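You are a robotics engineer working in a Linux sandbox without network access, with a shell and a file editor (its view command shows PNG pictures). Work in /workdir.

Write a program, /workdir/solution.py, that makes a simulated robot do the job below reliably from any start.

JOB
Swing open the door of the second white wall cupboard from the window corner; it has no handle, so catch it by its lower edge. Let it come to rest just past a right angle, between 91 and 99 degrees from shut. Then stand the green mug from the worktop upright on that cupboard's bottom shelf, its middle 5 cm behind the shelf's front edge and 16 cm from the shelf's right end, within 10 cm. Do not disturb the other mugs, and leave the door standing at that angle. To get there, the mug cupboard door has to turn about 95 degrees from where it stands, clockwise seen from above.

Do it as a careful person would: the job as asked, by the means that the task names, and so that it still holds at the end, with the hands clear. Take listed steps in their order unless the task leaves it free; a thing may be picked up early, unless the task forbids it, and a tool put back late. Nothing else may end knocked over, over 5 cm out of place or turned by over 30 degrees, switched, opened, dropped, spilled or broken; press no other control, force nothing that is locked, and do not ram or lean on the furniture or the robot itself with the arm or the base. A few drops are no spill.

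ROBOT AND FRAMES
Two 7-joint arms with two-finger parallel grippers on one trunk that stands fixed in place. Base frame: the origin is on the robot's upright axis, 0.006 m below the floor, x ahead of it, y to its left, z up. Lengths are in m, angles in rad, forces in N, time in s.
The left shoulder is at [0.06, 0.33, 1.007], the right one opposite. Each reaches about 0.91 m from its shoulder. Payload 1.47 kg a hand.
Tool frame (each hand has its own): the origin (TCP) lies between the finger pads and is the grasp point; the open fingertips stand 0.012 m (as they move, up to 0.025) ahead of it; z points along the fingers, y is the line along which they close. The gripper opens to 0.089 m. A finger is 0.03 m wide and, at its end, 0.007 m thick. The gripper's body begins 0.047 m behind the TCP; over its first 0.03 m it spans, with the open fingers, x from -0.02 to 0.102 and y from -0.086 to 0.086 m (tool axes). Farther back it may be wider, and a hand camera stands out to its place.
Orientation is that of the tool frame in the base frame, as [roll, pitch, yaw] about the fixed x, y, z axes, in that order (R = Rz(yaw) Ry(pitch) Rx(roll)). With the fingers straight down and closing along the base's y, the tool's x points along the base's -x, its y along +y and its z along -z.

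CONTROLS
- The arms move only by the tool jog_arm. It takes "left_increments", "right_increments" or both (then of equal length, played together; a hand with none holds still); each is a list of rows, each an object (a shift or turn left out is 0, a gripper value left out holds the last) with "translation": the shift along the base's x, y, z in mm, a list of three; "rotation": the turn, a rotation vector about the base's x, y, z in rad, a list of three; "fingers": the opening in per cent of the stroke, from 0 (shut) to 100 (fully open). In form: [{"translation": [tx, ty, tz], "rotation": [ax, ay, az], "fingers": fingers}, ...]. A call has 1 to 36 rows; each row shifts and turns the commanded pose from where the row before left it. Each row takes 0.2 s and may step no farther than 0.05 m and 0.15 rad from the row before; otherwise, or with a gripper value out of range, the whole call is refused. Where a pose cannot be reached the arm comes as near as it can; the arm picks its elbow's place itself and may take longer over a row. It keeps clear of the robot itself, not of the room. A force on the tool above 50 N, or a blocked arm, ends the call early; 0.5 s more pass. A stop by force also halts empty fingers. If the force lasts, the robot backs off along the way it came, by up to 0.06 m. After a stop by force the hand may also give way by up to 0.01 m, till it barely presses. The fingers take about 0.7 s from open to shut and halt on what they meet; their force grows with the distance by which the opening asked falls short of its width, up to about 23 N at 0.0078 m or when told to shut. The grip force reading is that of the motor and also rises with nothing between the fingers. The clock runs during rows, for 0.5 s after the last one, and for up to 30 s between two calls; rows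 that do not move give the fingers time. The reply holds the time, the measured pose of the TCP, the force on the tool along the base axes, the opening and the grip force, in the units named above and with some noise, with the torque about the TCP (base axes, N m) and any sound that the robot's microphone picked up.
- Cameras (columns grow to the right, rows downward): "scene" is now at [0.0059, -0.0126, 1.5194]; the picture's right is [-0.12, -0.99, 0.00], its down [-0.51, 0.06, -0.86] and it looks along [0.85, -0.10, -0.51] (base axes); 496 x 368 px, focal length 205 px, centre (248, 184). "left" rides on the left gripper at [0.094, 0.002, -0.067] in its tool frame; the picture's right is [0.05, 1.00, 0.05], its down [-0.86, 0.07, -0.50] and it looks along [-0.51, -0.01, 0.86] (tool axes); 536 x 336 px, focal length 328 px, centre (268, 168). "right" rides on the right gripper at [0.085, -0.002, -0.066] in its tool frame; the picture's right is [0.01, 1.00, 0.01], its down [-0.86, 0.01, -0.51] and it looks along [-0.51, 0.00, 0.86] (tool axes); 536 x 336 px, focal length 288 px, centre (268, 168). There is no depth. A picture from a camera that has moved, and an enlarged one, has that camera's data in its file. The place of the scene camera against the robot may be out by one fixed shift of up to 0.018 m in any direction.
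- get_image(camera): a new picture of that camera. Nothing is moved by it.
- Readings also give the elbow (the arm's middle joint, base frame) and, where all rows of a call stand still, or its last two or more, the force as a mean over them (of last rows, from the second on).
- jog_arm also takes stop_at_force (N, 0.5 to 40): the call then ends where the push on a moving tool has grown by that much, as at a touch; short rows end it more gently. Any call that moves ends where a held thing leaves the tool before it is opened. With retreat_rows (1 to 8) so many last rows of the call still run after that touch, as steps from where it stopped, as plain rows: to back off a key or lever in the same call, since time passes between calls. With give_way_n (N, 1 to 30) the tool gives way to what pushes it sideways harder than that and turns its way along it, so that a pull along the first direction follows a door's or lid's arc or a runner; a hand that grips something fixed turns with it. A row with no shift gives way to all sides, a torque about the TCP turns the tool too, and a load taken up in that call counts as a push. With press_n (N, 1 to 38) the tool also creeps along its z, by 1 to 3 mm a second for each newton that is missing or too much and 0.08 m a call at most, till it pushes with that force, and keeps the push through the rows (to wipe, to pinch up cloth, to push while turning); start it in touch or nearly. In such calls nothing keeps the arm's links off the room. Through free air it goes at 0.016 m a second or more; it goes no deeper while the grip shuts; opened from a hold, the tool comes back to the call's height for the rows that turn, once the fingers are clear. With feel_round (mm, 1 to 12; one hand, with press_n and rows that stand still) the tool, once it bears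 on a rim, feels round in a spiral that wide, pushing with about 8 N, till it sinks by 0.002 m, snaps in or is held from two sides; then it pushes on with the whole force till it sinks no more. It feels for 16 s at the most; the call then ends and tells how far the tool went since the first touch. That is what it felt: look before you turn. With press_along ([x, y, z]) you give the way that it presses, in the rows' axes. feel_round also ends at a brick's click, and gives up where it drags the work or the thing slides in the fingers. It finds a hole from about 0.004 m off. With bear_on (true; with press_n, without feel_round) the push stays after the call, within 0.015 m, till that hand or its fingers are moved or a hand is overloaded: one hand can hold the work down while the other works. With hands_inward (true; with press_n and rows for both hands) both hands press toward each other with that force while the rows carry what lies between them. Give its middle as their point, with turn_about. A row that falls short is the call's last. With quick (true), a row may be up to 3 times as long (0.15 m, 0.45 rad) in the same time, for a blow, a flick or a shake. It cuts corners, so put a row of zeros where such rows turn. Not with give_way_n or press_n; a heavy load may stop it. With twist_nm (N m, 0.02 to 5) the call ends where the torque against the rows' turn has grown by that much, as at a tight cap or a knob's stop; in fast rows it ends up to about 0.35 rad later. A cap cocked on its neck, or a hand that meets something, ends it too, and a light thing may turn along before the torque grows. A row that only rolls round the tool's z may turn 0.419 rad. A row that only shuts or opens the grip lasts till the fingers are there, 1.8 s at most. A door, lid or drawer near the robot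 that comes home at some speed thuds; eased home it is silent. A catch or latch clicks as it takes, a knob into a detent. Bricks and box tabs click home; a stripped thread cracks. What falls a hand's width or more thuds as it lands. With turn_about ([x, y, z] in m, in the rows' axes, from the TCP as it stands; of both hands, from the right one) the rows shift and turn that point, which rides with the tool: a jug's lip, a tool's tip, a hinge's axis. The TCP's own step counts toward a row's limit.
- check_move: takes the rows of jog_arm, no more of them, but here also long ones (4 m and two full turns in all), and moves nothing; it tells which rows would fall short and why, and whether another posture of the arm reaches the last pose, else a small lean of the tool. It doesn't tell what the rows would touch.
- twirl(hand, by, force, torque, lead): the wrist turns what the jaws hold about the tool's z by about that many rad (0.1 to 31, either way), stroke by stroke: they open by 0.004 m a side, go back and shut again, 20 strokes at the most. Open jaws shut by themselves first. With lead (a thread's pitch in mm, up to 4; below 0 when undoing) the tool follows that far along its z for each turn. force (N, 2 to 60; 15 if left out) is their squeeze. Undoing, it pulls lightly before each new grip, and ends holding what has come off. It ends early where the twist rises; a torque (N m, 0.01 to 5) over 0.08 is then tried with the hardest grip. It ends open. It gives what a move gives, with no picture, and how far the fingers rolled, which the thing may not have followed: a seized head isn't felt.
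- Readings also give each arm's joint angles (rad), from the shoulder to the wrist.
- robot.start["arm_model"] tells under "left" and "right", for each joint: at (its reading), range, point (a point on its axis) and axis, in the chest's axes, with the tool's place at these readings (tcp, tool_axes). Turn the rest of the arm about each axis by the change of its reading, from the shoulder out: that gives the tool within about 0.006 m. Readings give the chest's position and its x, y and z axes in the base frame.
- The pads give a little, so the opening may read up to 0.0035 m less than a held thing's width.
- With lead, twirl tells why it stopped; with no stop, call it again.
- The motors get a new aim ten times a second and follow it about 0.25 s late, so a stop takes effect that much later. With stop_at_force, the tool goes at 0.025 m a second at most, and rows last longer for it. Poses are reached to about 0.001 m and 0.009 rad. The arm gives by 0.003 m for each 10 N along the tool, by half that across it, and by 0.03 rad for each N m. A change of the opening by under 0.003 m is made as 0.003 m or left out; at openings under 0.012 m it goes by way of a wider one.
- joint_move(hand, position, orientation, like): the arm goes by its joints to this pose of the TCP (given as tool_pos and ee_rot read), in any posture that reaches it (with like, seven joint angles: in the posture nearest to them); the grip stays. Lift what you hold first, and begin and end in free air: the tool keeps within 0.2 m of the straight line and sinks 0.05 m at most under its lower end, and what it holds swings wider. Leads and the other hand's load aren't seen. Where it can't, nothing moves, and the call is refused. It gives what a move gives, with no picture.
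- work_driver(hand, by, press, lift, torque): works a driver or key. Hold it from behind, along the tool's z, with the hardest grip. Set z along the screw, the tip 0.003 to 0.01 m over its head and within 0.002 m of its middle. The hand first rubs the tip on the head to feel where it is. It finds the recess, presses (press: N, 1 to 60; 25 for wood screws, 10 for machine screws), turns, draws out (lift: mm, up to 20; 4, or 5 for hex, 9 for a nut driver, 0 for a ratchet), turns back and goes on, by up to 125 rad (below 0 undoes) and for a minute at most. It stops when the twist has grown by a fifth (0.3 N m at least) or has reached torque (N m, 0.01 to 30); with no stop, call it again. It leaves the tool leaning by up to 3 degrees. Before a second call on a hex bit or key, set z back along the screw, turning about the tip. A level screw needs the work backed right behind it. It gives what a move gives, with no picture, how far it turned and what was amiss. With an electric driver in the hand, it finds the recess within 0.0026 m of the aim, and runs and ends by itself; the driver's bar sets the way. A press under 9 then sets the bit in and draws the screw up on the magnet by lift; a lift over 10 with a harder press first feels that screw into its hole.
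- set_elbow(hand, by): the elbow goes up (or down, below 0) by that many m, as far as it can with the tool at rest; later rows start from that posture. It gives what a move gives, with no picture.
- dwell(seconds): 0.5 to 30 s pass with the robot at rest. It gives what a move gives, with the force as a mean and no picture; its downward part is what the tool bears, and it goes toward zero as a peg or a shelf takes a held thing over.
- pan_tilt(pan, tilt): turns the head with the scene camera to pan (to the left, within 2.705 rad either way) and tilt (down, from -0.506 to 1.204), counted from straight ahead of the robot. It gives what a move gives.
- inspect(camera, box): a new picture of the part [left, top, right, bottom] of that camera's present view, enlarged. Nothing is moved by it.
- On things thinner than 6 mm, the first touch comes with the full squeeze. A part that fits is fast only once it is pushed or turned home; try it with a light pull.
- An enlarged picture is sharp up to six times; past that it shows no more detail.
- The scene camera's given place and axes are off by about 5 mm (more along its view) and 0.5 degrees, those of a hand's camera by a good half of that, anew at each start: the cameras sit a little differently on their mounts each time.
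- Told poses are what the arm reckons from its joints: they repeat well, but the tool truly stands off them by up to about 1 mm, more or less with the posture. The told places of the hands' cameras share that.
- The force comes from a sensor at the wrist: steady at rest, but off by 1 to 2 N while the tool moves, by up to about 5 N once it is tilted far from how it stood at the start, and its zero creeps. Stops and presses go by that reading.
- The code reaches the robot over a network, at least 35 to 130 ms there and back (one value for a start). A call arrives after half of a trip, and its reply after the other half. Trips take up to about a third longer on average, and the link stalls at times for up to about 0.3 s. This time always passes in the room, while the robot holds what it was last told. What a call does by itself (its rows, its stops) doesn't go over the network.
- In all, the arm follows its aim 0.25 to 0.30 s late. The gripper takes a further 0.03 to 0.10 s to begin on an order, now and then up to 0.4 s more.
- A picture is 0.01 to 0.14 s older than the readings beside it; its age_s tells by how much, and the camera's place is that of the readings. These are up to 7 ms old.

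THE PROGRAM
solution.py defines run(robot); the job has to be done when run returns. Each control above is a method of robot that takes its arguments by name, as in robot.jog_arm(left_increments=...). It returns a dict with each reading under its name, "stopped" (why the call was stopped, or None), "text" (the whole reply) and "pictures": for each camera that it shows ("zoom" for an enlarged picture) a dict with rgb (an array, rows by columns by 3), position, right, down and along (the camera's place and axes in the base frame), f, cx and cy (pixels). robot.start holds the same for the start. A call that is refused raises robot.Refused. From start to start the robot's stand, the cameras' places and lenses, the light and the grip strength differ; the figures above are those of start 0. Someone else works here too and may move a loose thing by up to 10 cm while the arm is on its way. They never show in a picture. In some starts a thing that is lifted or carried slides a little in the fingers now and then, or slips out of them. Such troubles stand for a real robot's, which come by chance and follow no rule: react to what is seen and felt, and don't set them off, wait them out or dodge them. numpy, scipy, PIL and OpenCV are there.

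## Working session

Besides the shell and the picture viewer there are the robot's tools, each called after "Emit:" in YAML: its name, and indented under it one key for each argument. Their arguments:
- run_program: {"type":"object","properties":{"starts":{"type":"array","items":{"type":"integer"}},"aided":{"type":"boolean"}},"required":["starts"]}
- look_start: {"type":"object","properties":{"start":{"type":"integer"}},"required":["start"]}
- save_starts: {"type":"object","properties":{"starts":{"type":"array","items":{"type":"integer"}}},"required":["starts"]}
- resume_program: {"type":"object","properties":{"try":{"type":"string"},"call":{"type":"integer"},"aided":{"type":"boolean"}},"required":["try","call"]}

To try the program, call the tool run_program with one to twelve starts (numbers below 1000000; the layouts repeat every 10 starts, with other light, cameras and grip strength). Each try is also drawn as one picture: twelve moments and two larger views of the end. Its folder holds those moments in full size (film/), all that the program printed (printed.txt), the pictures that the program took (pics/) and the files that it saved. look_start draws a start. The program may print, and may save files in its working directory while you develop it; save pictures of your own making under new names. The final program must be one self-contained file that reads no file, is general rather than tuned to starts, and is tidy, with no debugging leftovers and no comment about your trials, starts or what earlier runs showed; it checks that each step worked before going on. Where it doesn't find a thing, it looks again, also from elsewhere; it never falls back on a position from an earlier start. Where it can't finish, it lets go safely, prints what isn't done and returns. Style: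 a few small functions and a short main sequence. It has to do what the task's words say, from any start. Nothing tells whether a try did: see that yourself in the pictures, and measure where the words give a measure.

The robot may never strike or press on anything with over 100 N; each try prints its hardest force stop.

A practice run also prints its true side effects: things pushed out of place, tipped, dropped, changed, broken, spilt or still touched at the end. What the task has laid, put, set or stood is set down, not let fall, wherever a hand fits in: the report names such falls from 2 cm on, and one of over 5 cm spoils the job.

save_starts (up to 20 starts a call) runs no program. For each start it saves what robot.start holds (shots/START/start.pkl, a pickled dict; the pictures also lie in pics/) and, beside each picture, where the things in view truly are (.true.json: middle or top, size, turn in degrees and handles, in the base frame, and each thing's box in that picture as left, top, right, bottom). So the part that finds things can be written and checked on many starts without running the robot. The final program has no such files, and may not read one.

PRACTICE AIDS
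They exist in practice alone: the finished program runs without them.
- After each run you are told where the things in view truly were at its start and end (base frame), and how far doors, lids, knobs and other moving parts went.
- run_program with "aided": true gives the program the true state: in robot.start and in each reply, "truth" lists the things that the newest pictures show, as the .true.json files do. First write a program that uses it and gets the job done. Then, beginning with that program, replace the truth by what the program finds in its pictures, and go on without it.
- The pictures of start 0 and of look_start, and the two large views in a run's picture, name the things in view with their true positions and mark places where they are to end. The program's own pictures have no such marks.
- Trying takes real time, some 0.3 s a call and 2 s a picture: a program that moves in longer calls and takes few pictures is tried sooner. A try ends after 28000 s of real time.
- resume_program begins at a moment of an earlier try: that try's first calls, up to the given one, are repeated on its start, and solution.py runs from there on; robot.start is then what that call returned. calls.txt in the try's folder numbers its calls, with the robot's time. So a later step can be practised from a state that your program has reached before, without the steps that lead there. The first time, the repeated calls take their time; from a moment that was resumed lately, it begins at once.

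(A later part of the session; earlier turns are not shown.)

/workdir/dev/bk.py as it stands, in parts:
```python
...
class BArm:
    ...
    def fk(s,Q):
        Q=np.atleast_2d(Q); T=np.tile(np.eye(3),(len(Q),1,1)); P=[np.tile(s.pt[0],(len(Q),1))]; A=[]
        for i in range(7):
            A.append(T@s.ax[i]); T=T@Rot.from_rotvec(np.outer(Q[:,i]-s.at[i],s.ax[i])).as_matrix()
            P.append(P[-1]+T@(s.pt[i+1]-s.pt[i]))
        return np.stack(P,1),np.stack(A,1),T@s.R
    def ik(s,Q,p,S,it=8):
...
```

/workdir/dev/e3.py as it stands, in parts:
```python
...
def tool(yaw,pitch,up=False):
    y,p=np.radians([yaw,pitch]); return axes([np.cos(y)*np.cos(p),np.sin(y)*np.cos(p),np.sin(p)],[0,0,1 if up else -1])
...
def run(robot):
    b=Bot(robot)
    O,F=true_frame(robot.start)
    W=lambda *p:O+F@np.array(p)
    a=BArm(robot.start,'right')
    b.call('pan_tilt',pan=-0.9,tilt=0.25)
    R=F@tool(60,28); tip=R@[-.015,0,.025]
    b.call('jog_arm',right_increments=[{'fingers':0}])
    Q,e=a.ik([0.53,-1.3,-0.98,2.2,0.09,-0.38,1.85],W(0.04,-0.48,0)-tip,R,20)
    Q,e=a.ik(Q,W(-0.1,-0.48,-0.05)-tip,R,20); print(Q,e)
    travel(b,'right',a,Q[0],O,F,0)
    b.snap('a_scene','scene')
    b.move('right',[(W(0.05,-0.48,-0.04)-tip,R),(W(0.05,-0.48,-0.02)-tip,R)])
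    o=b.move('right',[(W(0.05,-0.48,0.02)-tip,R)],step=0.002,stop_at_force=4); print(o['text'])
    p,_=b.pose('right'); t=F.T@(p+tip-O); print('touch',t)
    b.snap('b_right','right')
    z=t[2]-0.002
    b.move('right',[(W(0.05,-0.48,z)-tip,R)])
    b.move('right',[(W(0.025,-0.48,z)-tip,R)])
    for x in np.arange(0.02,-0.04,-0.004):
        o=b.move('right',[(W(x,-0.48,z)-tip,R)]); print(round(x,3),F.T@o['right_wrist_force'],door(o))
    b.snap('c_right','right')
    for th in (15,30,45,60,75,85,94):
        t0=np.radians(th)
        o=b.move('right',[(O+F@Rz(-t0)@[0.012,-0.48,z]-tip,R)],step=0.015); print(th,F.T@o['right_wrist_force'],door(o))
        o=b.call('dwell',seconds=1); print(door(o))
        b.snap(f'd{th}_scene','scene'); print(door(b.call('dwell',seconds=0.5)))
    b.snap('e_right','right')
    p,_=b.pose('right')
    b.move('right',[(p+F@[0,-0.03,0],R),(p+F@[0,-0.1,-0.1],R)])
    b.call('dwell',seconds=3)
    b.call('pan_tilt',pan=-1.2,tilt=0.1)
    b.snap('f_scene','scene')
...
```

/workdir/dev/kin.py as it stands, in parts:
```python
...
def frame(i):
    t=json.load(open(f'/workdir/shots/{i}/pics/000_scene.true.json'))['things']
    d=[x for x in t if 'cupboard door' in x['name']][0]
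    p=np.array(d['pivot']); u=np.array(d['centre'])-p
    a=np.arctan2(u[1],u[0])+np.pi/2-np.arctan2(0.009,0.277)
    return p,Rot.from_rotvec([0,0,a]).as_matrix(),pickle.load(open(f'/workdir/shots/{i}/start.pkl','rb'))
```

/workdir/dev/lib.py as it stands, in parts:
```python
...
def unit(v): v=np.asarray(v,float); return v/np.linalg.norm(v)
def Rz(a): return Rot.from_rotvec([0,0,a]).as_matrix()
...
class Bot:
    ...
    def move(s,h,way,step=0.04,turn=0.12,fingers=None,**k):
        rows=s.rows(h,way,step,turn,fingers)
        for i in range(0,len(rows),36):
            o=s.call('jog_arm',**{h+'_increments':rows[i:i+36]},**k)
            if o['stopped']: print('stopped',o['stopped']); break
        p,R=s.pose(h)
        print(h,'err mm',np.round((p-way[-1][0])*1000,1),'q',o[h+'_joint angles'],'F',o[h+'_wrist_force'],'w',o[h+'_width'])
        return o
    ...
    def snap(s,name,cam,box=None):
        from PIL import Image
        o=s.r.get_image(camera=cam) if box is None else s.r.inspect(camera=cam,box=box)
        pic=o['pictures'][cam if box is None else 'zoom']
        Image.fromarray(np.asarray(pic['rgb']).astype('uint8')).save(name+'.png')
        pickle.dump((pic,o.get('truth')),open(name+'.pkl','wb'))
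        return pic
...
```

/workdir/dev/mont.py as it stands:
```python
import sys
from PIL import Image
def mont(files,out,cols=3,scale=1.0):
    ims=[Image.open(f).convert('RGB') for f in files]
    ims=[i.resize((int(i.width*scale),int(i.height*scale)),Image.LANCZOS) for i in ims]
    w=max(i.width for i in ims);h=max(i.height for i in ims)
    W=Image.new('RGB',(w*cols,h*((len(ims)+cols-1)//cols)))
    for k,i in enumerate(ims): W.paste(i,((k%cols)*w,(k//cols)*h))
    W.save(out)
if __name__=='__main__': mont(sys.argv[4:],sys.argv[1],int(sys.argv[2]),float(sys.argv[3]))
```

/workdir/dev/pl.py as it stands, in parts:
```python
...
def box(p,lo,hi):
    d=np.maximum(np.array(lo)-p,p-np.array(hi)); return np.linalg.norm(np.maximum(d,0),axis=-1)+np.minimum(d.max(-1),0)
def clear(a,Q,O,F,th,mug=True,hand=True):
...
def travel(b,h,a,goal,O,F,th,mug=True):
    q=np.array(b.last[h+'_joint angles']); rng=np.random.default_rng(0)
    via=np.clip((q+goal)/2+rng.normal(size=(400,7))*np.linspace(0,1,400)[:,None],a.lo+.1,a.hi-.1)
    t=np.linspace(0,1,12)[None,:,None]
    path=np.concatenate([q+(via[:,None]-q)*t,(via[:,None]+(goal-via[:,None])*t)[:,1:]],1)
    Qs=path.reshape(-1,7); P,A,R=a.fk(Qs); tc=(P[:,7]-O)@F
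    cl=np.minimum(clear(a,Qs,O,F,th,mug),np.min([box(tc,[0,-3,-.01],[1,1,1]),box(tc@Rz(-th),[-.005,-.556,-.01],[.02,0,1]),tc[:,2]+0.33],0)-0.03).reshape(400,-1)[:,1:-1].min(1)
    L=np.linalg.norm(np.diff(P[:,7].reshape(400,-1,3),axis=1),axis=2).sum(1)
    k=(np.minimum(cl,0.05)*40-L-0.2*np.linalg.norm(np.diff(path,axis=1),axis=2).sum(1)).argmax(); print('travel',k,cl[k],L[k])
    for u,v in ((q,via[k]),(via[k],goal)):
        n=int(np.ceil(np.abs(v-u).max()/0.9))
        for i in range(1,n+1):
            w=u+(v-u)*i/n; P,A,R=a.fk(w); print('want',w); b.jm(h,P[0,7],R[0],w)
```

```bash
cd /workdir && python3 - <<'E'
s=open('dev/e3.py').read()
s=s.replace("[0.53,-1.3,-0.98,2.2,0.09,-0.38,1.85]","[-0.5,-0.51,-1.02,2.18,1.86,1.07,0.9]").replace("tool(60,28)","tool(60,30)").replace("-0.48","-0.45")
s=s.replace("        t0=np.radians(th)\n","        t0=np.radians(th); R=F@tool(60+min(60,th*1.0),30); tip=R@[-.015,0,.025]\n")
s=s.replace("W(-0.1,-0.45,-0.05)","W(-0.05,-0.45,-0.05)")
open('dev/e3.py','w').write(s)
E
cat dev/lib.py dev/bk.py dev/pl.py dev/e3.py > solution.py
```

```text
(no output)
```

Emit:
run_program:
  starts: [1]
  aided: true

```text
start 1: the program crashed; ended at 14 s after 5 calls; force stops 0; side effects: none; picture: runs/010_start1/film.png
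truly, at the start (base frame, m): mug cupboard door middle [0.386, -0.839, 1.784], turned to 0.0 degrees (shut 0.0, open 100.0); mug middle [0.105, -0.73, 0.95], turned -90.0 degrees
truly, at the end (base frame, m): mug cupboard door middle [0.386, -0.839, 1.784], turned to 0.0 degrees (shut 0.0, open 100.0); mug middle [0.105, -0.73, 0.95], turned -90.0 degrees
truly, parts that move: mug cupboard door turns from 0 (shut) to 100 (open) degrees: 0 at the start, 0 to 0 on the way, 0 at the end
[[-0.563 -0.65  -0.937  2.467  1.984  1.107  0.639]] [0.]
travel 254 0.049010802579838725 1.0210581237538536
want [ 0.532 -1.03  -0.582  1.73   0.316  1.799 -1.847]
right jm None [0.417, -0.962, -0.599, 1.719, 0.4, 1.84, -1.934] [-0.1252, -0.444, 1.2101]
want [-0.073 -1.329 -0.644  1.736  1.015  1.551 -1.104]
right jm None [0.417, -0.853, -0.869, 0.871, -2.121, -1.662, 2.234] [-0.1052, -0.447, 1.225]
want [-0.318 -0.989 -0.791  2.101  1.499  1.329 -0.232]
Traceback (most recent call last):
  File "solution.py", line 128, in run
    travel(b,'right',a,Q[0],O,F,0)
    ~~~~~~^^^^^^^^^^^^^^^^^^^^^^^^
  File "solution.py", line 112, in travel
    w=u+(v-u)*i/n; P,A,R=a.fk(w); print('want',w); b.jm(h,P[0,7],R[0],w)
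                                                   ~~~~^^^^^^^^^^^^^^^^^
  File "solution.py", line 38, in jm
    o=s.call('joint_move',hand=h,position=[float(x) for x in p],orientation=Rot.from_matrix(R).as_euler('xyz').tolist(),**k)
  File "solution.py", line 11, in call
    o=getattr(s.r,name)(**k)
Refused: it found no way there; nothing moved
```

```bash
cd /workdir; cd $(ls -d runs/* | tail -1); cat printed.txt; python3 ../../dev/mont.py /tmp/m.png 4 0.9 $(find . -maxdepth 1 -name '[abcde]*.png' -o -maxdepth 1 -name 'f_*.png' | sort)
```

```text
[[-0.563 -0.65  -0.937  2.467  1.984  1.107  0.639]] [0.]
travel 254 0.049010802579838725 1.0210581237538536
want [ 0.532 -1.03  -0.582  1.73   0.316  1.799 -1.847]
right jm None [0.417, -0.962, -0.599, 1.719, 0.4, 1.84, -1.934] [-0.1252, -0.444, 1.2101]
want [-0.073 -1.329 -0.644  1.736  1.015  1.551 -1.104]
right jm None [0.417, -0.853, -0.869, 0.871, -2.121, -1.662, 2.234] [-0.1052, -0.447, 1.225]
want [-0.318 -0.989 -0.791  2.101  1.499  1.329 -0.232]
Traceback (most recent call last):
  File "solution.py", line 128, in run
    travel(b,'right',a,Q[0],O,F,0)
    ~~~~~~^^^^^^^^^^^^^^^^^^^^^^^^
  File "solution.py", line 112, in travel
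    w=u+(v-u)*i/n; P,A,R=a.fk(w); print('want',w); b.jm(h,P[0,7],R[0],w)
                                                   ~~~~^^^^^^^^^^^^^^^^^
  File "solution.py", line 38, in jm
    o=s.call('joint_move',hand=h,position=[float(x) for x in p],orientation=Rot.from_matrix(R).as_euler('xyz').tolist(),**k)
  File "solution.py", line 11, in call
    o=getattr(s.r,name)(**k)
Refused: it found no way there; nothing movedTraceback (most recent call last):
  File "/workdir/runs/010_start1/../../dev/mont.py", line 10, in <module>
    if __name__=='__main__': mont(sys.argv[4:],sys.argv[1],int(sys.argv[2]),float(sys.argv[3]))
                             ~~~~^^^^^^^^^^^^^^^^^^^^^^^^^^^^^^^^^^^^^^^^^^^^^^^^^^^^^^^^^^^^^^
  File "/workdir/runs/010_start1/../../dev/mont.py", line 6, in mont
    w=max(i.width for i in ims);h=max(i.height for i in ims)
ValueError: max() iterable argument is empty
```

View /tmp/m.png

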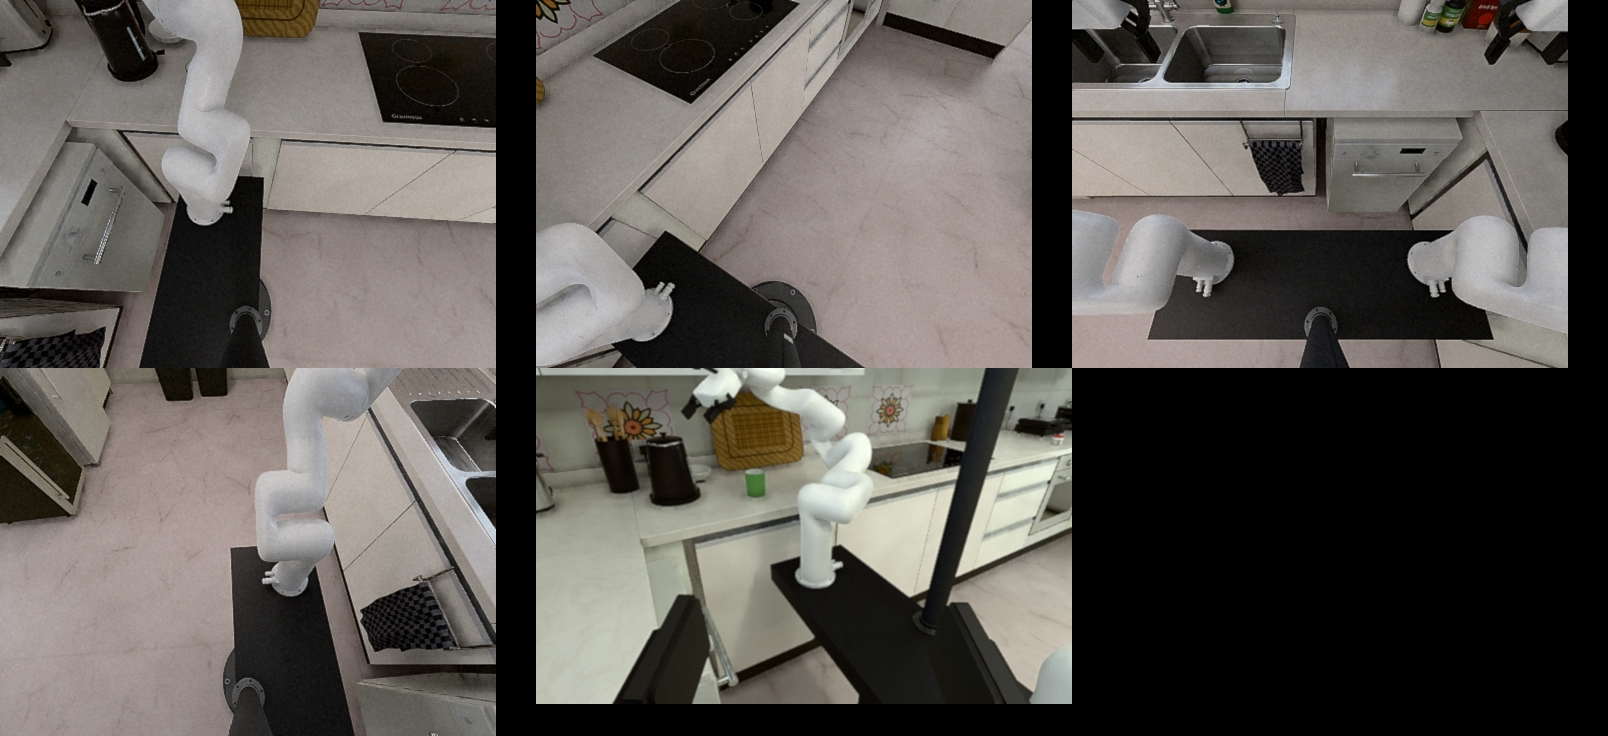

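```bash
cd /workdir && cat >> dev/pl.py <<'E'
def travel(b,h,a,poses,ths,O,F,mug=True):
    q=np.array(b.last[h+'_joint angles']); rng=np.random.default_rng(0)
    def cost(Q,e,th,free):
        m=np.minimum(Q-a.lo,a.hi-Q); m[:,3]=np.minimum(m[:,3],Q[:,3]-0.3)
        cl=clear(a,Q,O,F,th,mug)
        if free:
            tc=(a.fk(Q)[0][:,7]-O)@F
            cl=np.minimum(cl,np.min([box(tc,[0,-3,-.01],[1,1,1]),box(tc@Rz(-th),[-.005,-.556,-.01],[.02,0,1]),tc[:,2]+0.33],0)-0.03)
        return (np.maximum(0,0.45-m)**2).sum(1)*10+(np.maximum(0,0.06-cl)*20)**2+(e>3e-3)*100
    def task(Q):
        c=0;Qs=[]
        for (p,R),th in zip(poses,ths):
            Q,e=a.ik(Q,p,R,4); c=c+cost(Q,e,th,False); Qs.append(Q)
        return c,np.array(Qs)
    G,e=a.ik(rng.uniform(a.lo*.85,a.hi*.85,(200,7)),*poses[0],30); G=G[e<1e-3]
    G=G[np.argsort(task(G)[0]+0.3*np.linalg.norm(G-q,axis=1))[:20]]; G=np.repeat(G,15,0)
    via=rng.normal(size=G.shape)*rng.uniform(0,0.7,(len(G),1))
    Q=np.tile(q,(len(G),1)); c=0; Ps=[];Rs=[]
    for t in np.linspace(0,1,25)[1:]:
        P,A,R=a.fk(np.clip(q+(G-q)*t+via*np.sin(np.pi*t),a.lo,a.hi)); Ps.append(P[:,7]);Rs.append(R)
        Q1,e=a.ik(Q,P[:,7],R,3); c=c+0.5*cost(Q1,e,ths[0],True)+0.2*np.linalg.norm(Q1-Q,axis=1); Q=Q1
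    c2,Qs=task(Q); k=(c+c2).argmin(); print('plan',c[k],c2[k],G[k],Q[k]); print(Qs[:,k])
    b.move(h,[(p[k],R[k]) for p,R in zip(Ps,Rs)],step=0.045,turn=0.14)
E
python3 - <<'E'
s=open('dev/e3.py').read()
i=s.index("    Q,e=a.ik([-0.5"); j=s.index("    b.snap('a_scene'")
s=s[:i]+'''    poses=[(W(-0.05,-0.45,-0.05)-tip,R),(W(0.05,-0.45,-0.03)-tip,R)]; ths=[0,0]
    for th in range(0,96,8):
        t0=np.radians(th); S=F@tool(60+min(60,th*1.0),30); poses.append((O+F@Rz(-t0)@[0.012,-0.45,0]-S@[-.015,0,.025],S)); ths.append(t0)
    travel(b,'right',a,poses,ths,O,F)
'''+s[j:]
open('dev/e3.py','w').write(s)
E
cat dev/lib.py dev/bk.py dev/pl.py dev/e3.py > solution.py
```

```text
(no output)
```

Emit:
run_program:
  starts: [1]
  aided: true

```text
start 1: the program ran to its end; ended at 78 s after 60 calls; force stops 0; side effects: none; picture: runs/011_start1/film.png
truly, at the start (base frame, m): mug cupboard door middle [0.386, -0.839, 1.784], turned to 0.0 degrees (shut 0.0, open 100.0); mug middle [0.105, -0.73, 0.95], turned -90.0 degrees
truly, at the end (base frame, m): mug cupboard door middle [0.683, -0.554, 1.784], turned to 96.1 degrees (shut 0.0, open 100.0)
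truly, parts that move: mug cupboard door turns from 0 (shut) to 100 (open) degrees: 0 at the start, 0 to 96.1 on the way, 96.1 at the end; kettle lid turns from 0 (shut) to 82 (open) degrees: -0 at the start, -0 to -0 on the way, -0 at the end; kettle switch turns from 0 (shut) to 14 (open) degrees: 0 at the start, 0 to 0 on the way, 0 at the end
 -1.094, 2.218, 1.908, 0.864, 0.67] F [0.8, -1.7, -0.7] w 0.0
0.0 [ 1.7  0.8 -0.7] [2.5]
right err mm [-0.2 -1.2 -0.6] q [-0.222, -0.745, -1.094, 2.225, 1.906, 0.871, 0.658] F [-0.3, -2.1, -0.5] w 0.0
-0.004 [ 2.1 -0.3 -0.5] [2.7]
right err mm [ 0.3  0.4 -0.1] q [-0.241, -0.757, -1.073, 2.241, 1.906, 0.864, 0.658] F [0.4, -1.6, -1.7] w 0.0
-0.008 [ 1.6  0.4 -1.7] [3.5]
right err mm [-0.2  0.   0.6] q [-0.253, -0.766, -1.059, 2.251, 1.908, 0.857, 0.656] F [0.4, -0.9, -1.3] w 0.0
-0.012 [ 0.9  0.4 -1.3] [4.0]
right err mm [-0.3  0.4  0.1] q [-0.269, -0.777, -1.042, 2.265, 1.908, 0.848, 0.665] F [-0.2, -1.3, -0.4] w 0.0
-0.016 [ 1.3 -0.2 -0.4] [4.4]
right err mm [ 0.3 -0.6 -0.2] q [-0.278, -0.784, -1.033, 2.274, 1.909, 0.845, 0.661] F [0.2, -1.1, -0.3] w 0.0
-0.02 [ 1.1  0.2 -0.3] [4.8]
right err mm [-0.   0.6 -0.2] q [-0.29, -0.796, -1.023, 2.29, 1.908, 0.848, 0.648] F [0.3, -0.8, -0.4] w 0.0
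-0.024 [ 0.8  0.3 -0.4] [5.4]
right err mm [-0.1  0.2  0.1] q [-0.311, -0.805, -0.995, 2.304, 1.925, 0.826, 0.648] F [0.3, -0.6, -1.0] w 0.0
-0.028 [ 0.6  0.3 -1. ] [5.9]
right err mm [ 0.2 -0.4  0.2] q [-0.316, -0.813, -0.991, 2.311, 1.915, 0.827, 0.656] F [0.1, -0.8, -0.1] w 0.0
-0.032 [ 0.8  0.1 -0.1] [6.3]
right err mm [-0.2  0.1  0. ] q [-0.326, -0.824, -0.984, 2.323, 1.911, 0.831, 0.646] F [0.2, -0.7, -0.4] w 0.0
-0.036 [ 0.7  0.2 -0.4] [6.9]
right err mm [-0.1  0.4 -0.2] q [-0.38, -0.944, -0.948, 2.414, 1.651, 0.925, 0.918] F [0.1, -0.2, 0.2] w 0.0
15 [0.2 0.1 0.2] [16.2]
[16.7]
[16.7]
right err mm [0.1 0.4 0.2] q [-0.45, -1.091, -0.796, 2.594, 1.587, 0.988, 1.077] F [0.4, -0.4, -0.2] w 0.0
30 [ 0.4  0.4 -0.2] [31.6]
[32.5]
[32.5]
right err mm [ 0.3 -0.3  0.5] q [-0.314, -1.087, -0.677, 2.667, 1.677, 1.042, 1.077] F [0.1, -0.7, 0.1] w 0.0
45 [0.7 0.1 0.1] [46.3]
[47.0]
[47.0]
right err mm [ 0.3  0.1 -0.3] q [-0.017, -0.84, -0.663, 2.573, 1.817, 1.159, 0.969] F [-0.2, -0.3, 0.3] w 0.0
60 [ 0.3 -0.2  0.3] [60.9]
[61.4]
[61.4]
right err mm [-0.1  0.5  0.4] q [0.176, -0.531, -0.588, 2.414, 2.126, 1.154, 0.78] F [0.2, -0.4, 0.2] w 0.0
75 [0.4 0.2 0.2] [76.3]
[77.1]
[77.1]
right err mm [ 0.3 -0.4  0.1] q [0.26, -0.26, -0.597, 2.224, 2.278, 1.21, 0.749] F [-0.2, -0.5, 0.6] w 0.0
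85 [ 0.5 -0.2  0.6] [86.6]
[87.5]
[87.5]
right err mm [-0.1  0.3  0.2] q [0.276, 0.002, -0.609, 2.005, 2.386, 1.26, 0.803] F [0.3, -0.3, 0.6] w 0.0
94 [0.3 0.3 0.6] [95.3]
[96.1]
[96.1]
right err mm [-0.1 -0.4 -0.5] q [0.211, -0.202, -0.649, 2.468, 2.272, 1.478, 0.593] F [0.4, -0.3, -0.2] w 0.0
```

```bash
cd /workdir; cd $(ls -d runs/* | tail -1); cat printed.txt; python3 ../../dev/mont.py /tmp/m.png 4 0.9 $(find . -maxdepth 1 -name '[abcde]*.png' -o -maxdepth 1 -name 'f_*.png' | sort)
```

```text
plan 1.1771616088523185 0.8597490463403463 [-0.237 -1.017 -1.066  2.433  1.862  0.726  0.498] [-0.357 -0.855 -1.037  2.447  1.91   0.892  0.557]
[[-0.357 -0.855 -1.037  2.447  1.91   0.892  0.557]
 [ 0.006 -0.624 -1.378  2.099  1.904  1.006  0.656]
 [-0.221 -0.645 -1.136  2.181  1.93   0.953  0.699]
 [-0.356 -0.78  -1.014  2.31   1.78   0.972  0.824]
 [-0.446 -0.896 -0.921  2.425  1.674  1.001  0.939]
 [-0.494 -0.989 -0.839  2.526  1.618  1.033  1.032]
 [-0.496 -1.053 -0.76   2.606  1.613  1.061  1.091]
 [-0.442 -1.071 -0.686  2.658  1.656  1.083  1.106]
 [-0.333 -1.023 -0.627  2.667  1.732  1.111  1.075]
 [-0.182 -0.897 -0.604  2.622  1.813  1.165  1.016]
 [-0.049 -0.743 -0.57   2.553  1.937  1.19   0.928]
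 [ 0.052 -0.578 -0.525  2.462  2.096  1.183  0.825]
 [ 0.134 -0.38  -0.515  2.327  2.221  1.207  0.771]
 [ 0.187 -0.165 -0.524  2.155  2.321  1.241  0.771]]
right err mm [-0.6  0.1 -0.3] q [-0.349, -0.866, -1.04, 2.447, 1.906, 0.881, 0.557] F [0.2, 0.0, 0.4] w 0.0
right err mm [ 0.8 -0.1  0.4] q [0.017, -0.663, -1.351, 2.079, 1.881, 0.953, 0.66] F [0.1, -0.1, -0.1] w 0.0
stopped stopped in row 14 (right hand): the force on the tool changed by as much as was asked; the commanded pose now lies on the row's line, as far along as the tool got
right err mm [  0.1  -0.2 -19.3] q [-0.003, -0.649, -1.309, 2.046, 1.88, 0.922, 0.709] F [0.3, -0.5, 0.0] w 0.0
time: 20.5
left_tool_pos: [0.3268, 0.3298, 1.2296]
left_ee_rot: [-3.142, 0.0, -3.142]
left_wrist_force: [-0.1, -0.1, -0.5]
left_ft_torque: [0.02, -0.01, 0.0]
left_width: 0.0887
left_finger_force: 0.1
left_joint angles: [1.562, -0.915, -0.569, 1.688, -0.559, 2.204, -2.304]
left_elbow: [0.0869, 0.5349, 1.2209]
right_tool_pos: [0.2008, -0.8731, 1.3042]
right_ee_rot: [-0.002, 1.052, -0.525]
right_wrist_force: [0.3, -0.5, 0.0]
right_ft_torque: [-0.01, 0.06, 0.03]
right_width: 0.0
right_finger_force: 18.7
right_joint angles: [-0.003, -0.649, -1.309, 2.046, 1.88, 0.922, 0.709]
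right_elbow: [-0.1071, -0.38, 1.2489]
right joints allow a turn about the tool's z of: [2.443, -3.84]
chest position: [-0.0001, -0.0003, 1.0068]
chest axes: [[1.0, 0.0, 0.0], [0.0, 1.0, 0.0001], [0.0, -0.0001, 1.0]]
head pan, tilt: [-0.902, 0.248]
stopped in row 14 (right hand): the force on the tool changed by as much as was asked; the commanded pose now lies on the row's line, as far along as the tool got
touch [ 0.05  -0.45   0.001]
right err mm [ 0.4 -0.4  0.3] q [0.005, -0.654, -1.319, 2.049, 1.883, 0.93, 0.693] F [0.0, 0.2, 0.0] w 0.0
right err mm [-0.   0.4  0.1] q [-0.12, -0.688, -1.197, 2.136, 1.892, 0.899, 0.686] F [0.2, -0.4, 0.2] w 0.0
right err mm [-0.7 -0.5  0. ] q [-0.131, -0.7, -1.187, 2.152, 1.904, 0.902, 0.674] F [0.1, -0.4, -0.1] w 0.0
0.02 [ 0.4  0.1 -0.1] [0.0]
right err mm [-0.6 -1.5 -1. ] q [-0.154, -0.703, -1.166, 2.162, 1.897, 0.888, 0.681] F [0.0, -4.4, -0.8] w 0.0
0.016 [ 4.4  0.  -0.8] [0.1]
right err mm [-0.6  0.5 -1.1] q [-0.169, -0.716, -1.15, 2.18, 1.897, 0.892, 0.668] F [-0.3, -3.1, -2.1] w 0.0
0.012 [ 3.1 -0.3 -2.1] [0.9]
right err mm [1.9 1.6 1.1] q [-0.18, -0.723, -1.133, 2.19, 1.895, 0.888, 0.674] F [-0.5, -1.4, -2.6] w 0.0
0.008 [ 1.4 -0.5 -2.6] [1.7]
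right err mm [ 0.2 -0.6  1.3] q [-0.194, -0.73, -1.119, 2.199, 1.902, 0.88, 0.665] F [0.9, -1.6, -0.9] w 0.0
0.004 [ 1.6  0.9 -0.9] [2.0]
right err mm [-0.1  0.9 -0.3] q [-0.218, -0.742, -1.094, 2.218, 1.908, 0.864, 0.67] F [0.8, -1.7, -0.7] w 0.0
0.0 [ 1.7  0.8 -0.7] [2.5]
right err mm [-0.2 -1.2 -0.6] q [-0.222, -0.745, -1.094, 2.225, 1.906, 0.871, 0.658] F [-0.3, -2.1, -0.5] w 0.0
-0.004 [ 2.1 -0.3 -0.5] [2.7]
right err mm [ 0.3  0.4 -0.1] q [-0.241, -0.757, -1.073, 2.241, 1.906, 0.864, 0.658] F [0.4, -1.6, -1.7] w 0.0
-0.008 [ 1.6  0.4 -1.7] [3.5]
right err mm [-0.2  0.   0.6] q [-0.253, -0.766, -1.059, 2.251, 1.908, 0.857, 0.656] F [0.4, -0.9, -1.3] w 0.0
-0.012 [ 0.9  0.4 -1.3] [4.0]
right err mm [-0.3  0.4  0.1] q [-0.269, -0.777, -1.042, 2.265, 1.908, 0.848, 0.665] F [-0.2, -1.3, -0.4] w 0.0
-0.016 [ 1.3 -0.2 -0.4] [4.4]
right err mm [ 0.3 -0.6 -0.2] q [-0.278, -0.784, -1.033, 2.274, 1.909, 0.845, 0.661] F [0.2, -1.1, -0.3] w 0.0
-0.02 [ 1.1  0.2 -0.3] [4.8]
right err mm [-0.   0.6 -0.2] q [-0.29, -0.796, -1.023, 2.29, 1.908, 0.848, 0.648] F [0.3, -0.8, -0.4] w 0.0
-0.024 [ 0.8  0.3 -0.4] [5.4]
right err mm [-0.1  0.2  0.1] q [-0.311, -0.805, -0.995, 2.304, 1.925, 0.826, 0.648] F [0.3, -0.6, -1.0] w 0.0
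-0.028 [ 0.6  0.3 -1. ] [5.9]
right err mm [ 0.2 -0.4  0.2] q [-0.316, -0.813, -0.991, 2.311, 1.915, 0.827, 0.656] F [0.1, -0.8, -0.1] w 0.0
-0.032 [ 0.8  0.1 -0.1] [6.3]
right err mm [-0.2  0.1  0. ] q [-0.326, -0.824, -0.984, 2.323, 1.911, 0.831, 0.646] F [0.2, -0.7, -0.4] w 0.0
-0.036 [ 0.7  0.2 -0.4] [6.9]
right err mm [-0.1  0.4 -0.2] q [-0.38, -0.944, -0.948, 2.414, 1.651, 0.925, 0.918] F [0.1, -0.2, 0.2] w 0.0
15 [0.2 0.1 0.2] [16.2]
[16.7]
[16.7]
right err mm [0.1 0.4 0.2] q [-0.45, -1.091, -0.796, 2.594, 1.587, 0.988, 1.077] F [0.4, -0.4, -0.2] w 0.0
30 [ 0.4  0.4 -0.2] [31.6]
[32.5]
[32.5]
right err mm [ 0.3 -0.3  0.5] q [-0.314, -1.087, -0.677, 2.667, 1.677, 1.042, 1.077] F [0.1, -0.7, 0.1] w 0.0
45 [0.7 0.1 0.1] [46.3]
[47.0]
[47.0]
right err mm [ 0.3  0.1 -0.3] q [-0.017, -0.84, -0.663, 2.573, 1.817, 1.159, 0.969] F [-0.2, -0.3, 0.3] w 0.0
60 [ 0.3 -0.2  0.3] [60.9]
[61.4]
[61.4]
right err mm [-0.1  0.5  0.4] q [0.176, -0.531, -0.588, 2.414, 2.126, 1.154, 0.78] F [0.2, -0.4, 0.2] w 0.0
75 [0.4 0.2 0.2] [76.3]
[77.1]
[77.1]
right err mm [ 0.3 -0.4  0.1] q [0.26, -0.26, -0.597, 2.224, 2.278, 1.21, 0.749] F [-0.2, -0.5, 0.6] w 0.0
85 [ 0.5 -0.2  0.6] [86.6]
[87.5]
[87.5]
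right err mm [-0.1  0.3  0.2] q [0.276, 0.002, -0.609, 2.005, 2.386, 1.26, 0.803] F [0.3, -0.3, 0.6] w 0.0
94 [0.3 0.3 0.6] [95.3]
[96.1]
[96.1]
right err mm [-0.1 -0.4 -0.5] q [0.211, -0.202, -0.649, 2.468, 2.272, 1.478, 0.593] F [0.4, -0.3, -0.2] w 0.0
```

View /tmp/m.png

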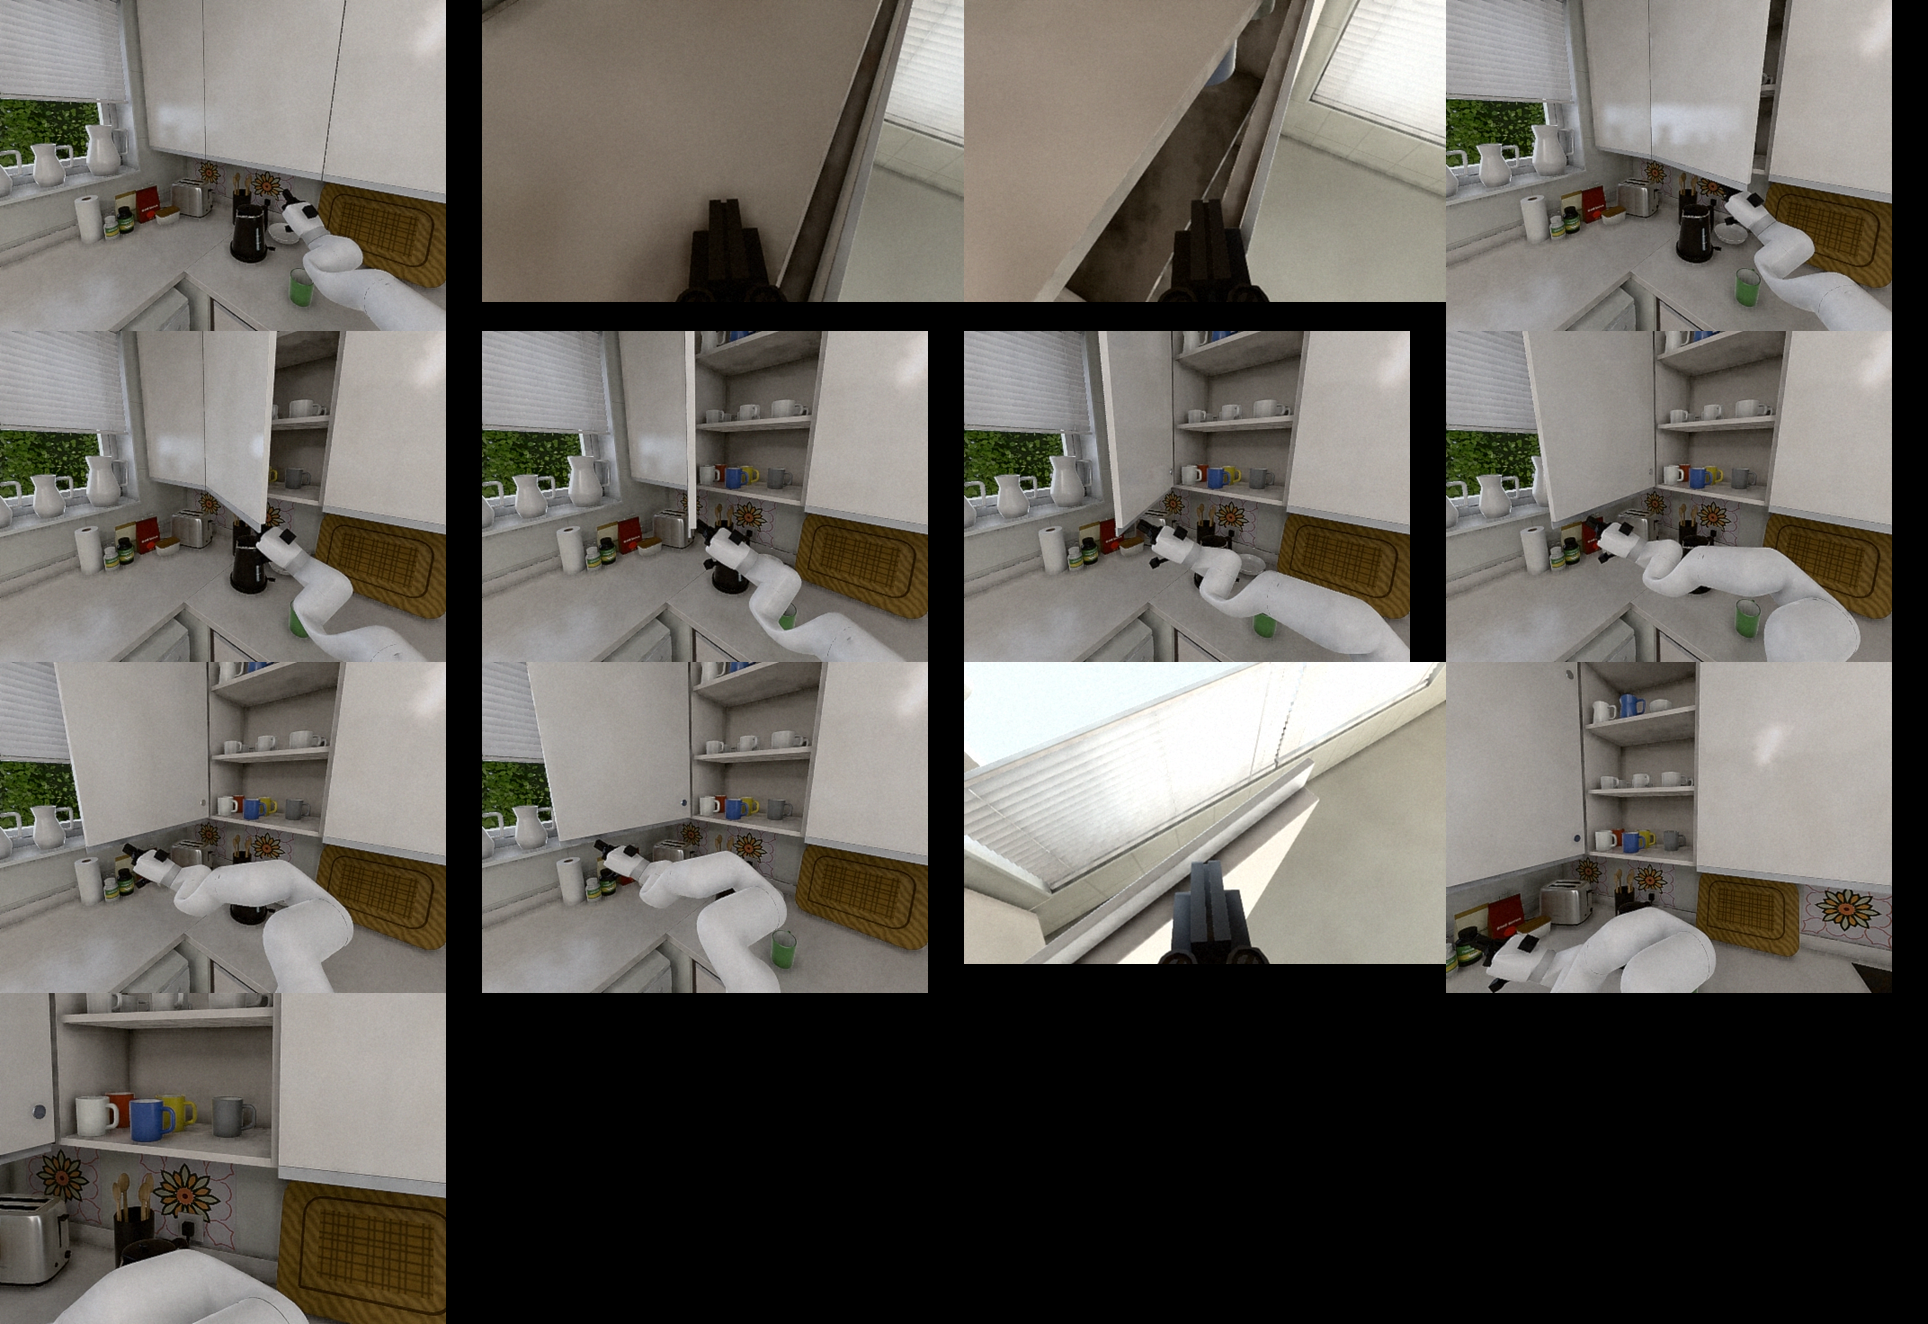

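```bash
cd /workdir; cat > /tmp/t.py <<'E'
import sys; sys.path.insert(0,'dev')
from kin import *; from lib import *
from PIL import Image
np.set_printoptions(precision=3,suppress=True,linewidth=150)
O,F,st=frame(1)
seen={}
for n in ('f_zoom','f_scene','d75_scene','b_right','a_scene'):
    p,t=pickle.load(open(f'runs/011_start1/{n}.pkl','rb'))
    for x in t: seen[x['name']]=x
for k,x in seen.items(): print(k,F.T@(np.array(x['centre'])-O),x.get('size'),x.get('yaw'),[F.T@(np.array(h)-O) for h in x.get('handles',[])])
p,t=pickle.load(open(f'runs/011_start1/f_zoom.pkl','rb'))
Image.fromarray(p['rgb']).crop((0,0,330,220)).resize((1320,880),Image.BICUBIC).save('/tmp/m.png')
E
python3 /tmp/t.py
```

```text
mug cupboard door [ 0.009 -0.277  0.455] None None [array([ 0.001, -0.435, -0.004])]
mug [-0.1   -0.558 -0.379] [0.117, 0.078, 0.092] -90.0 [array([-0.048, -0.557, -0.372])]
kettle lid [-0.006 -0.277 -0.21 ] None None [array([-0.022, -0.275, -0.187])]
kettle [ 0.021 -0.284 -0.311] [0.219, 0.156, 0.196] -102.0 [array([ 0.113, -0.303, -0.296])]
kettle switch [ 0.025 -0.383 -0.387] None None [array([ 0.027, -0.388, -0.383])]
wooden spoon [ 0.162 -0.153 -0.269] [0.04, 0.009, 0.3] -114.0 [array([ 0.163, -0.152, -0.314])]
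spoon rest [ 0.196 -0.376 -0.404] [0.17, 0.166, 0.042] -90.0 []
carving board [ 0.272 -0.736 -0.257] [0.46, 0.022, 0.345] -180.0 []
kettle base [-0.01  -0.277 -0.413] [0.179, 0.179, 0.023] -102.0 []
```

View /tmp/m.png

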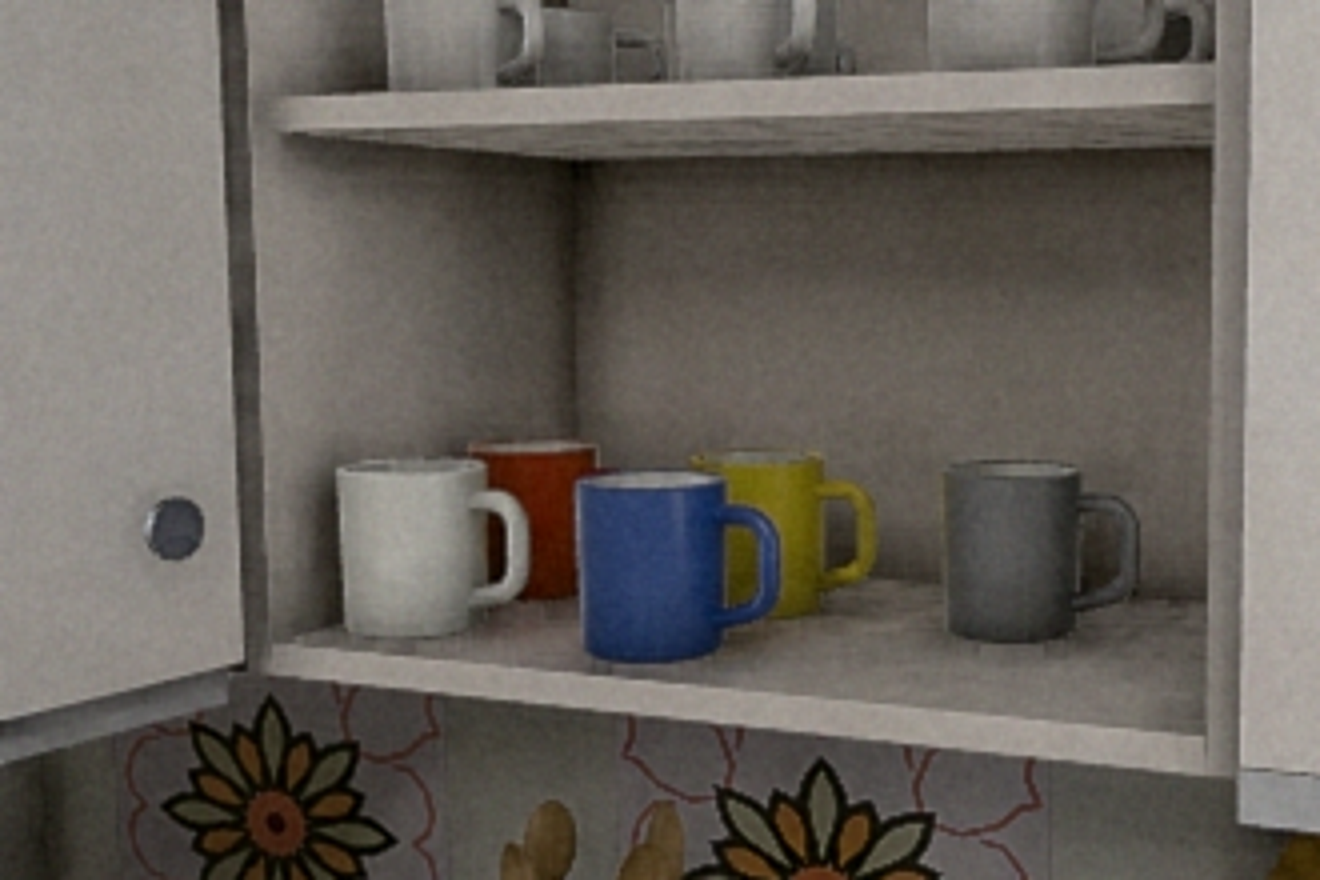

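View /workdir/runs/011_start1/film.png

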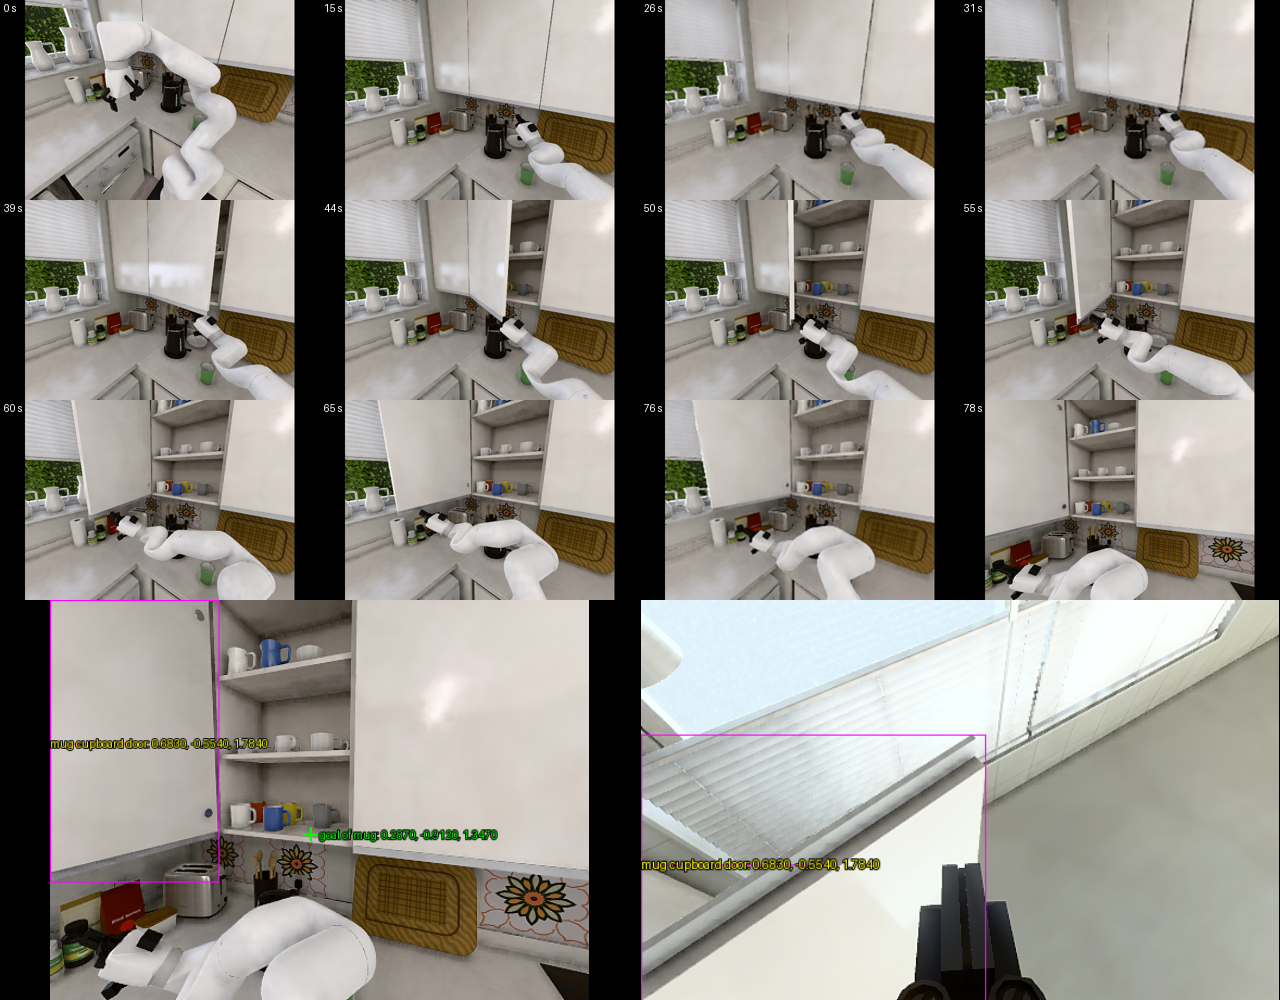

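```bash
cd /workdir; cat > /tmp/t.py <<'E'
import sys; sys.path.insert(0,'dev')
from kin import *; from lib import *
np.set_printoptions(precision=3,suppress=True,linewidth=150)
O,F,st=frame(1)
p,t=pickle.load(open(f'runs/011_start1/f_zoom.pkl','rb'))
def ray(p,u,v): return F.T@(p['position']-O),unit(F.T@(p['along']+p['right']*(u-p['cx'])/p['f']+p['down']*(v-p['cy'])/p['f']))
def hit(u,v,ax,val):
    o,d=ray(p,u/4,v/4); return o+d*(val-o[ax])/d[ax]
print(ray(p,0,0)[0])
for n,u,v in (('shelf front left',272,645),('shelf front right',1205,737),('carcass bottom r',1205,772),('upper shelf bottom',1210,103),('upper l',285,135)): print(n,hit(u,v,0,0.022),hit(u,v,2,0.018))
print('lip',hit(1242,822,0,-0.004))
for n,u,v in (('white',405,636),('blue',650,661),('grey',1010,641),('yellow',770,618),('red',535,600),('backcorner',1200,600)): print(n,hit(u,v,2,0.018),hit(u,v,2,0.012))
E
python3 /tmp/t.py
```

```text
[-0.724 -0.724  0.24 ]
shelf front left [ 0.022 -0.009  0.028] [0.056 0.024 0.018]
shelf front right [ 0.022 -0.535  0.029] [ 0.06  -0.525  0.018]
carcass bottom r [ 0.022 -0.535  0.013] [ 0.005 -0.539  0.018]
upper shelf bottom [ 0.022 -0.534  0.305] [-3.252 -1.369  0.018]
upper l [ 0.022 -0.032  0.304] [-3.297 -3.109  0.018]
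lip [-0.004 -0.558  0.001]
white [ 0.104 -0.031  0.018] [ 0.126 -0.012  0.012]
blue [ 0.1   -0.201  0.018] [ 0.123 -0.186  0.012]
grey [ 0.22  -0.368  0.018] [ 0.246 -0.358  0.012]
yellow [ 0.228 -0.206  0.018] [ 0.254 -0.192  0.012]
red [ 0.224 -0.036  0.018] [ 0.249 -0.018  0.012]
backcorner [ 0.38  -0.439  0.018] [ 0.41  -0.432  0.012]
```

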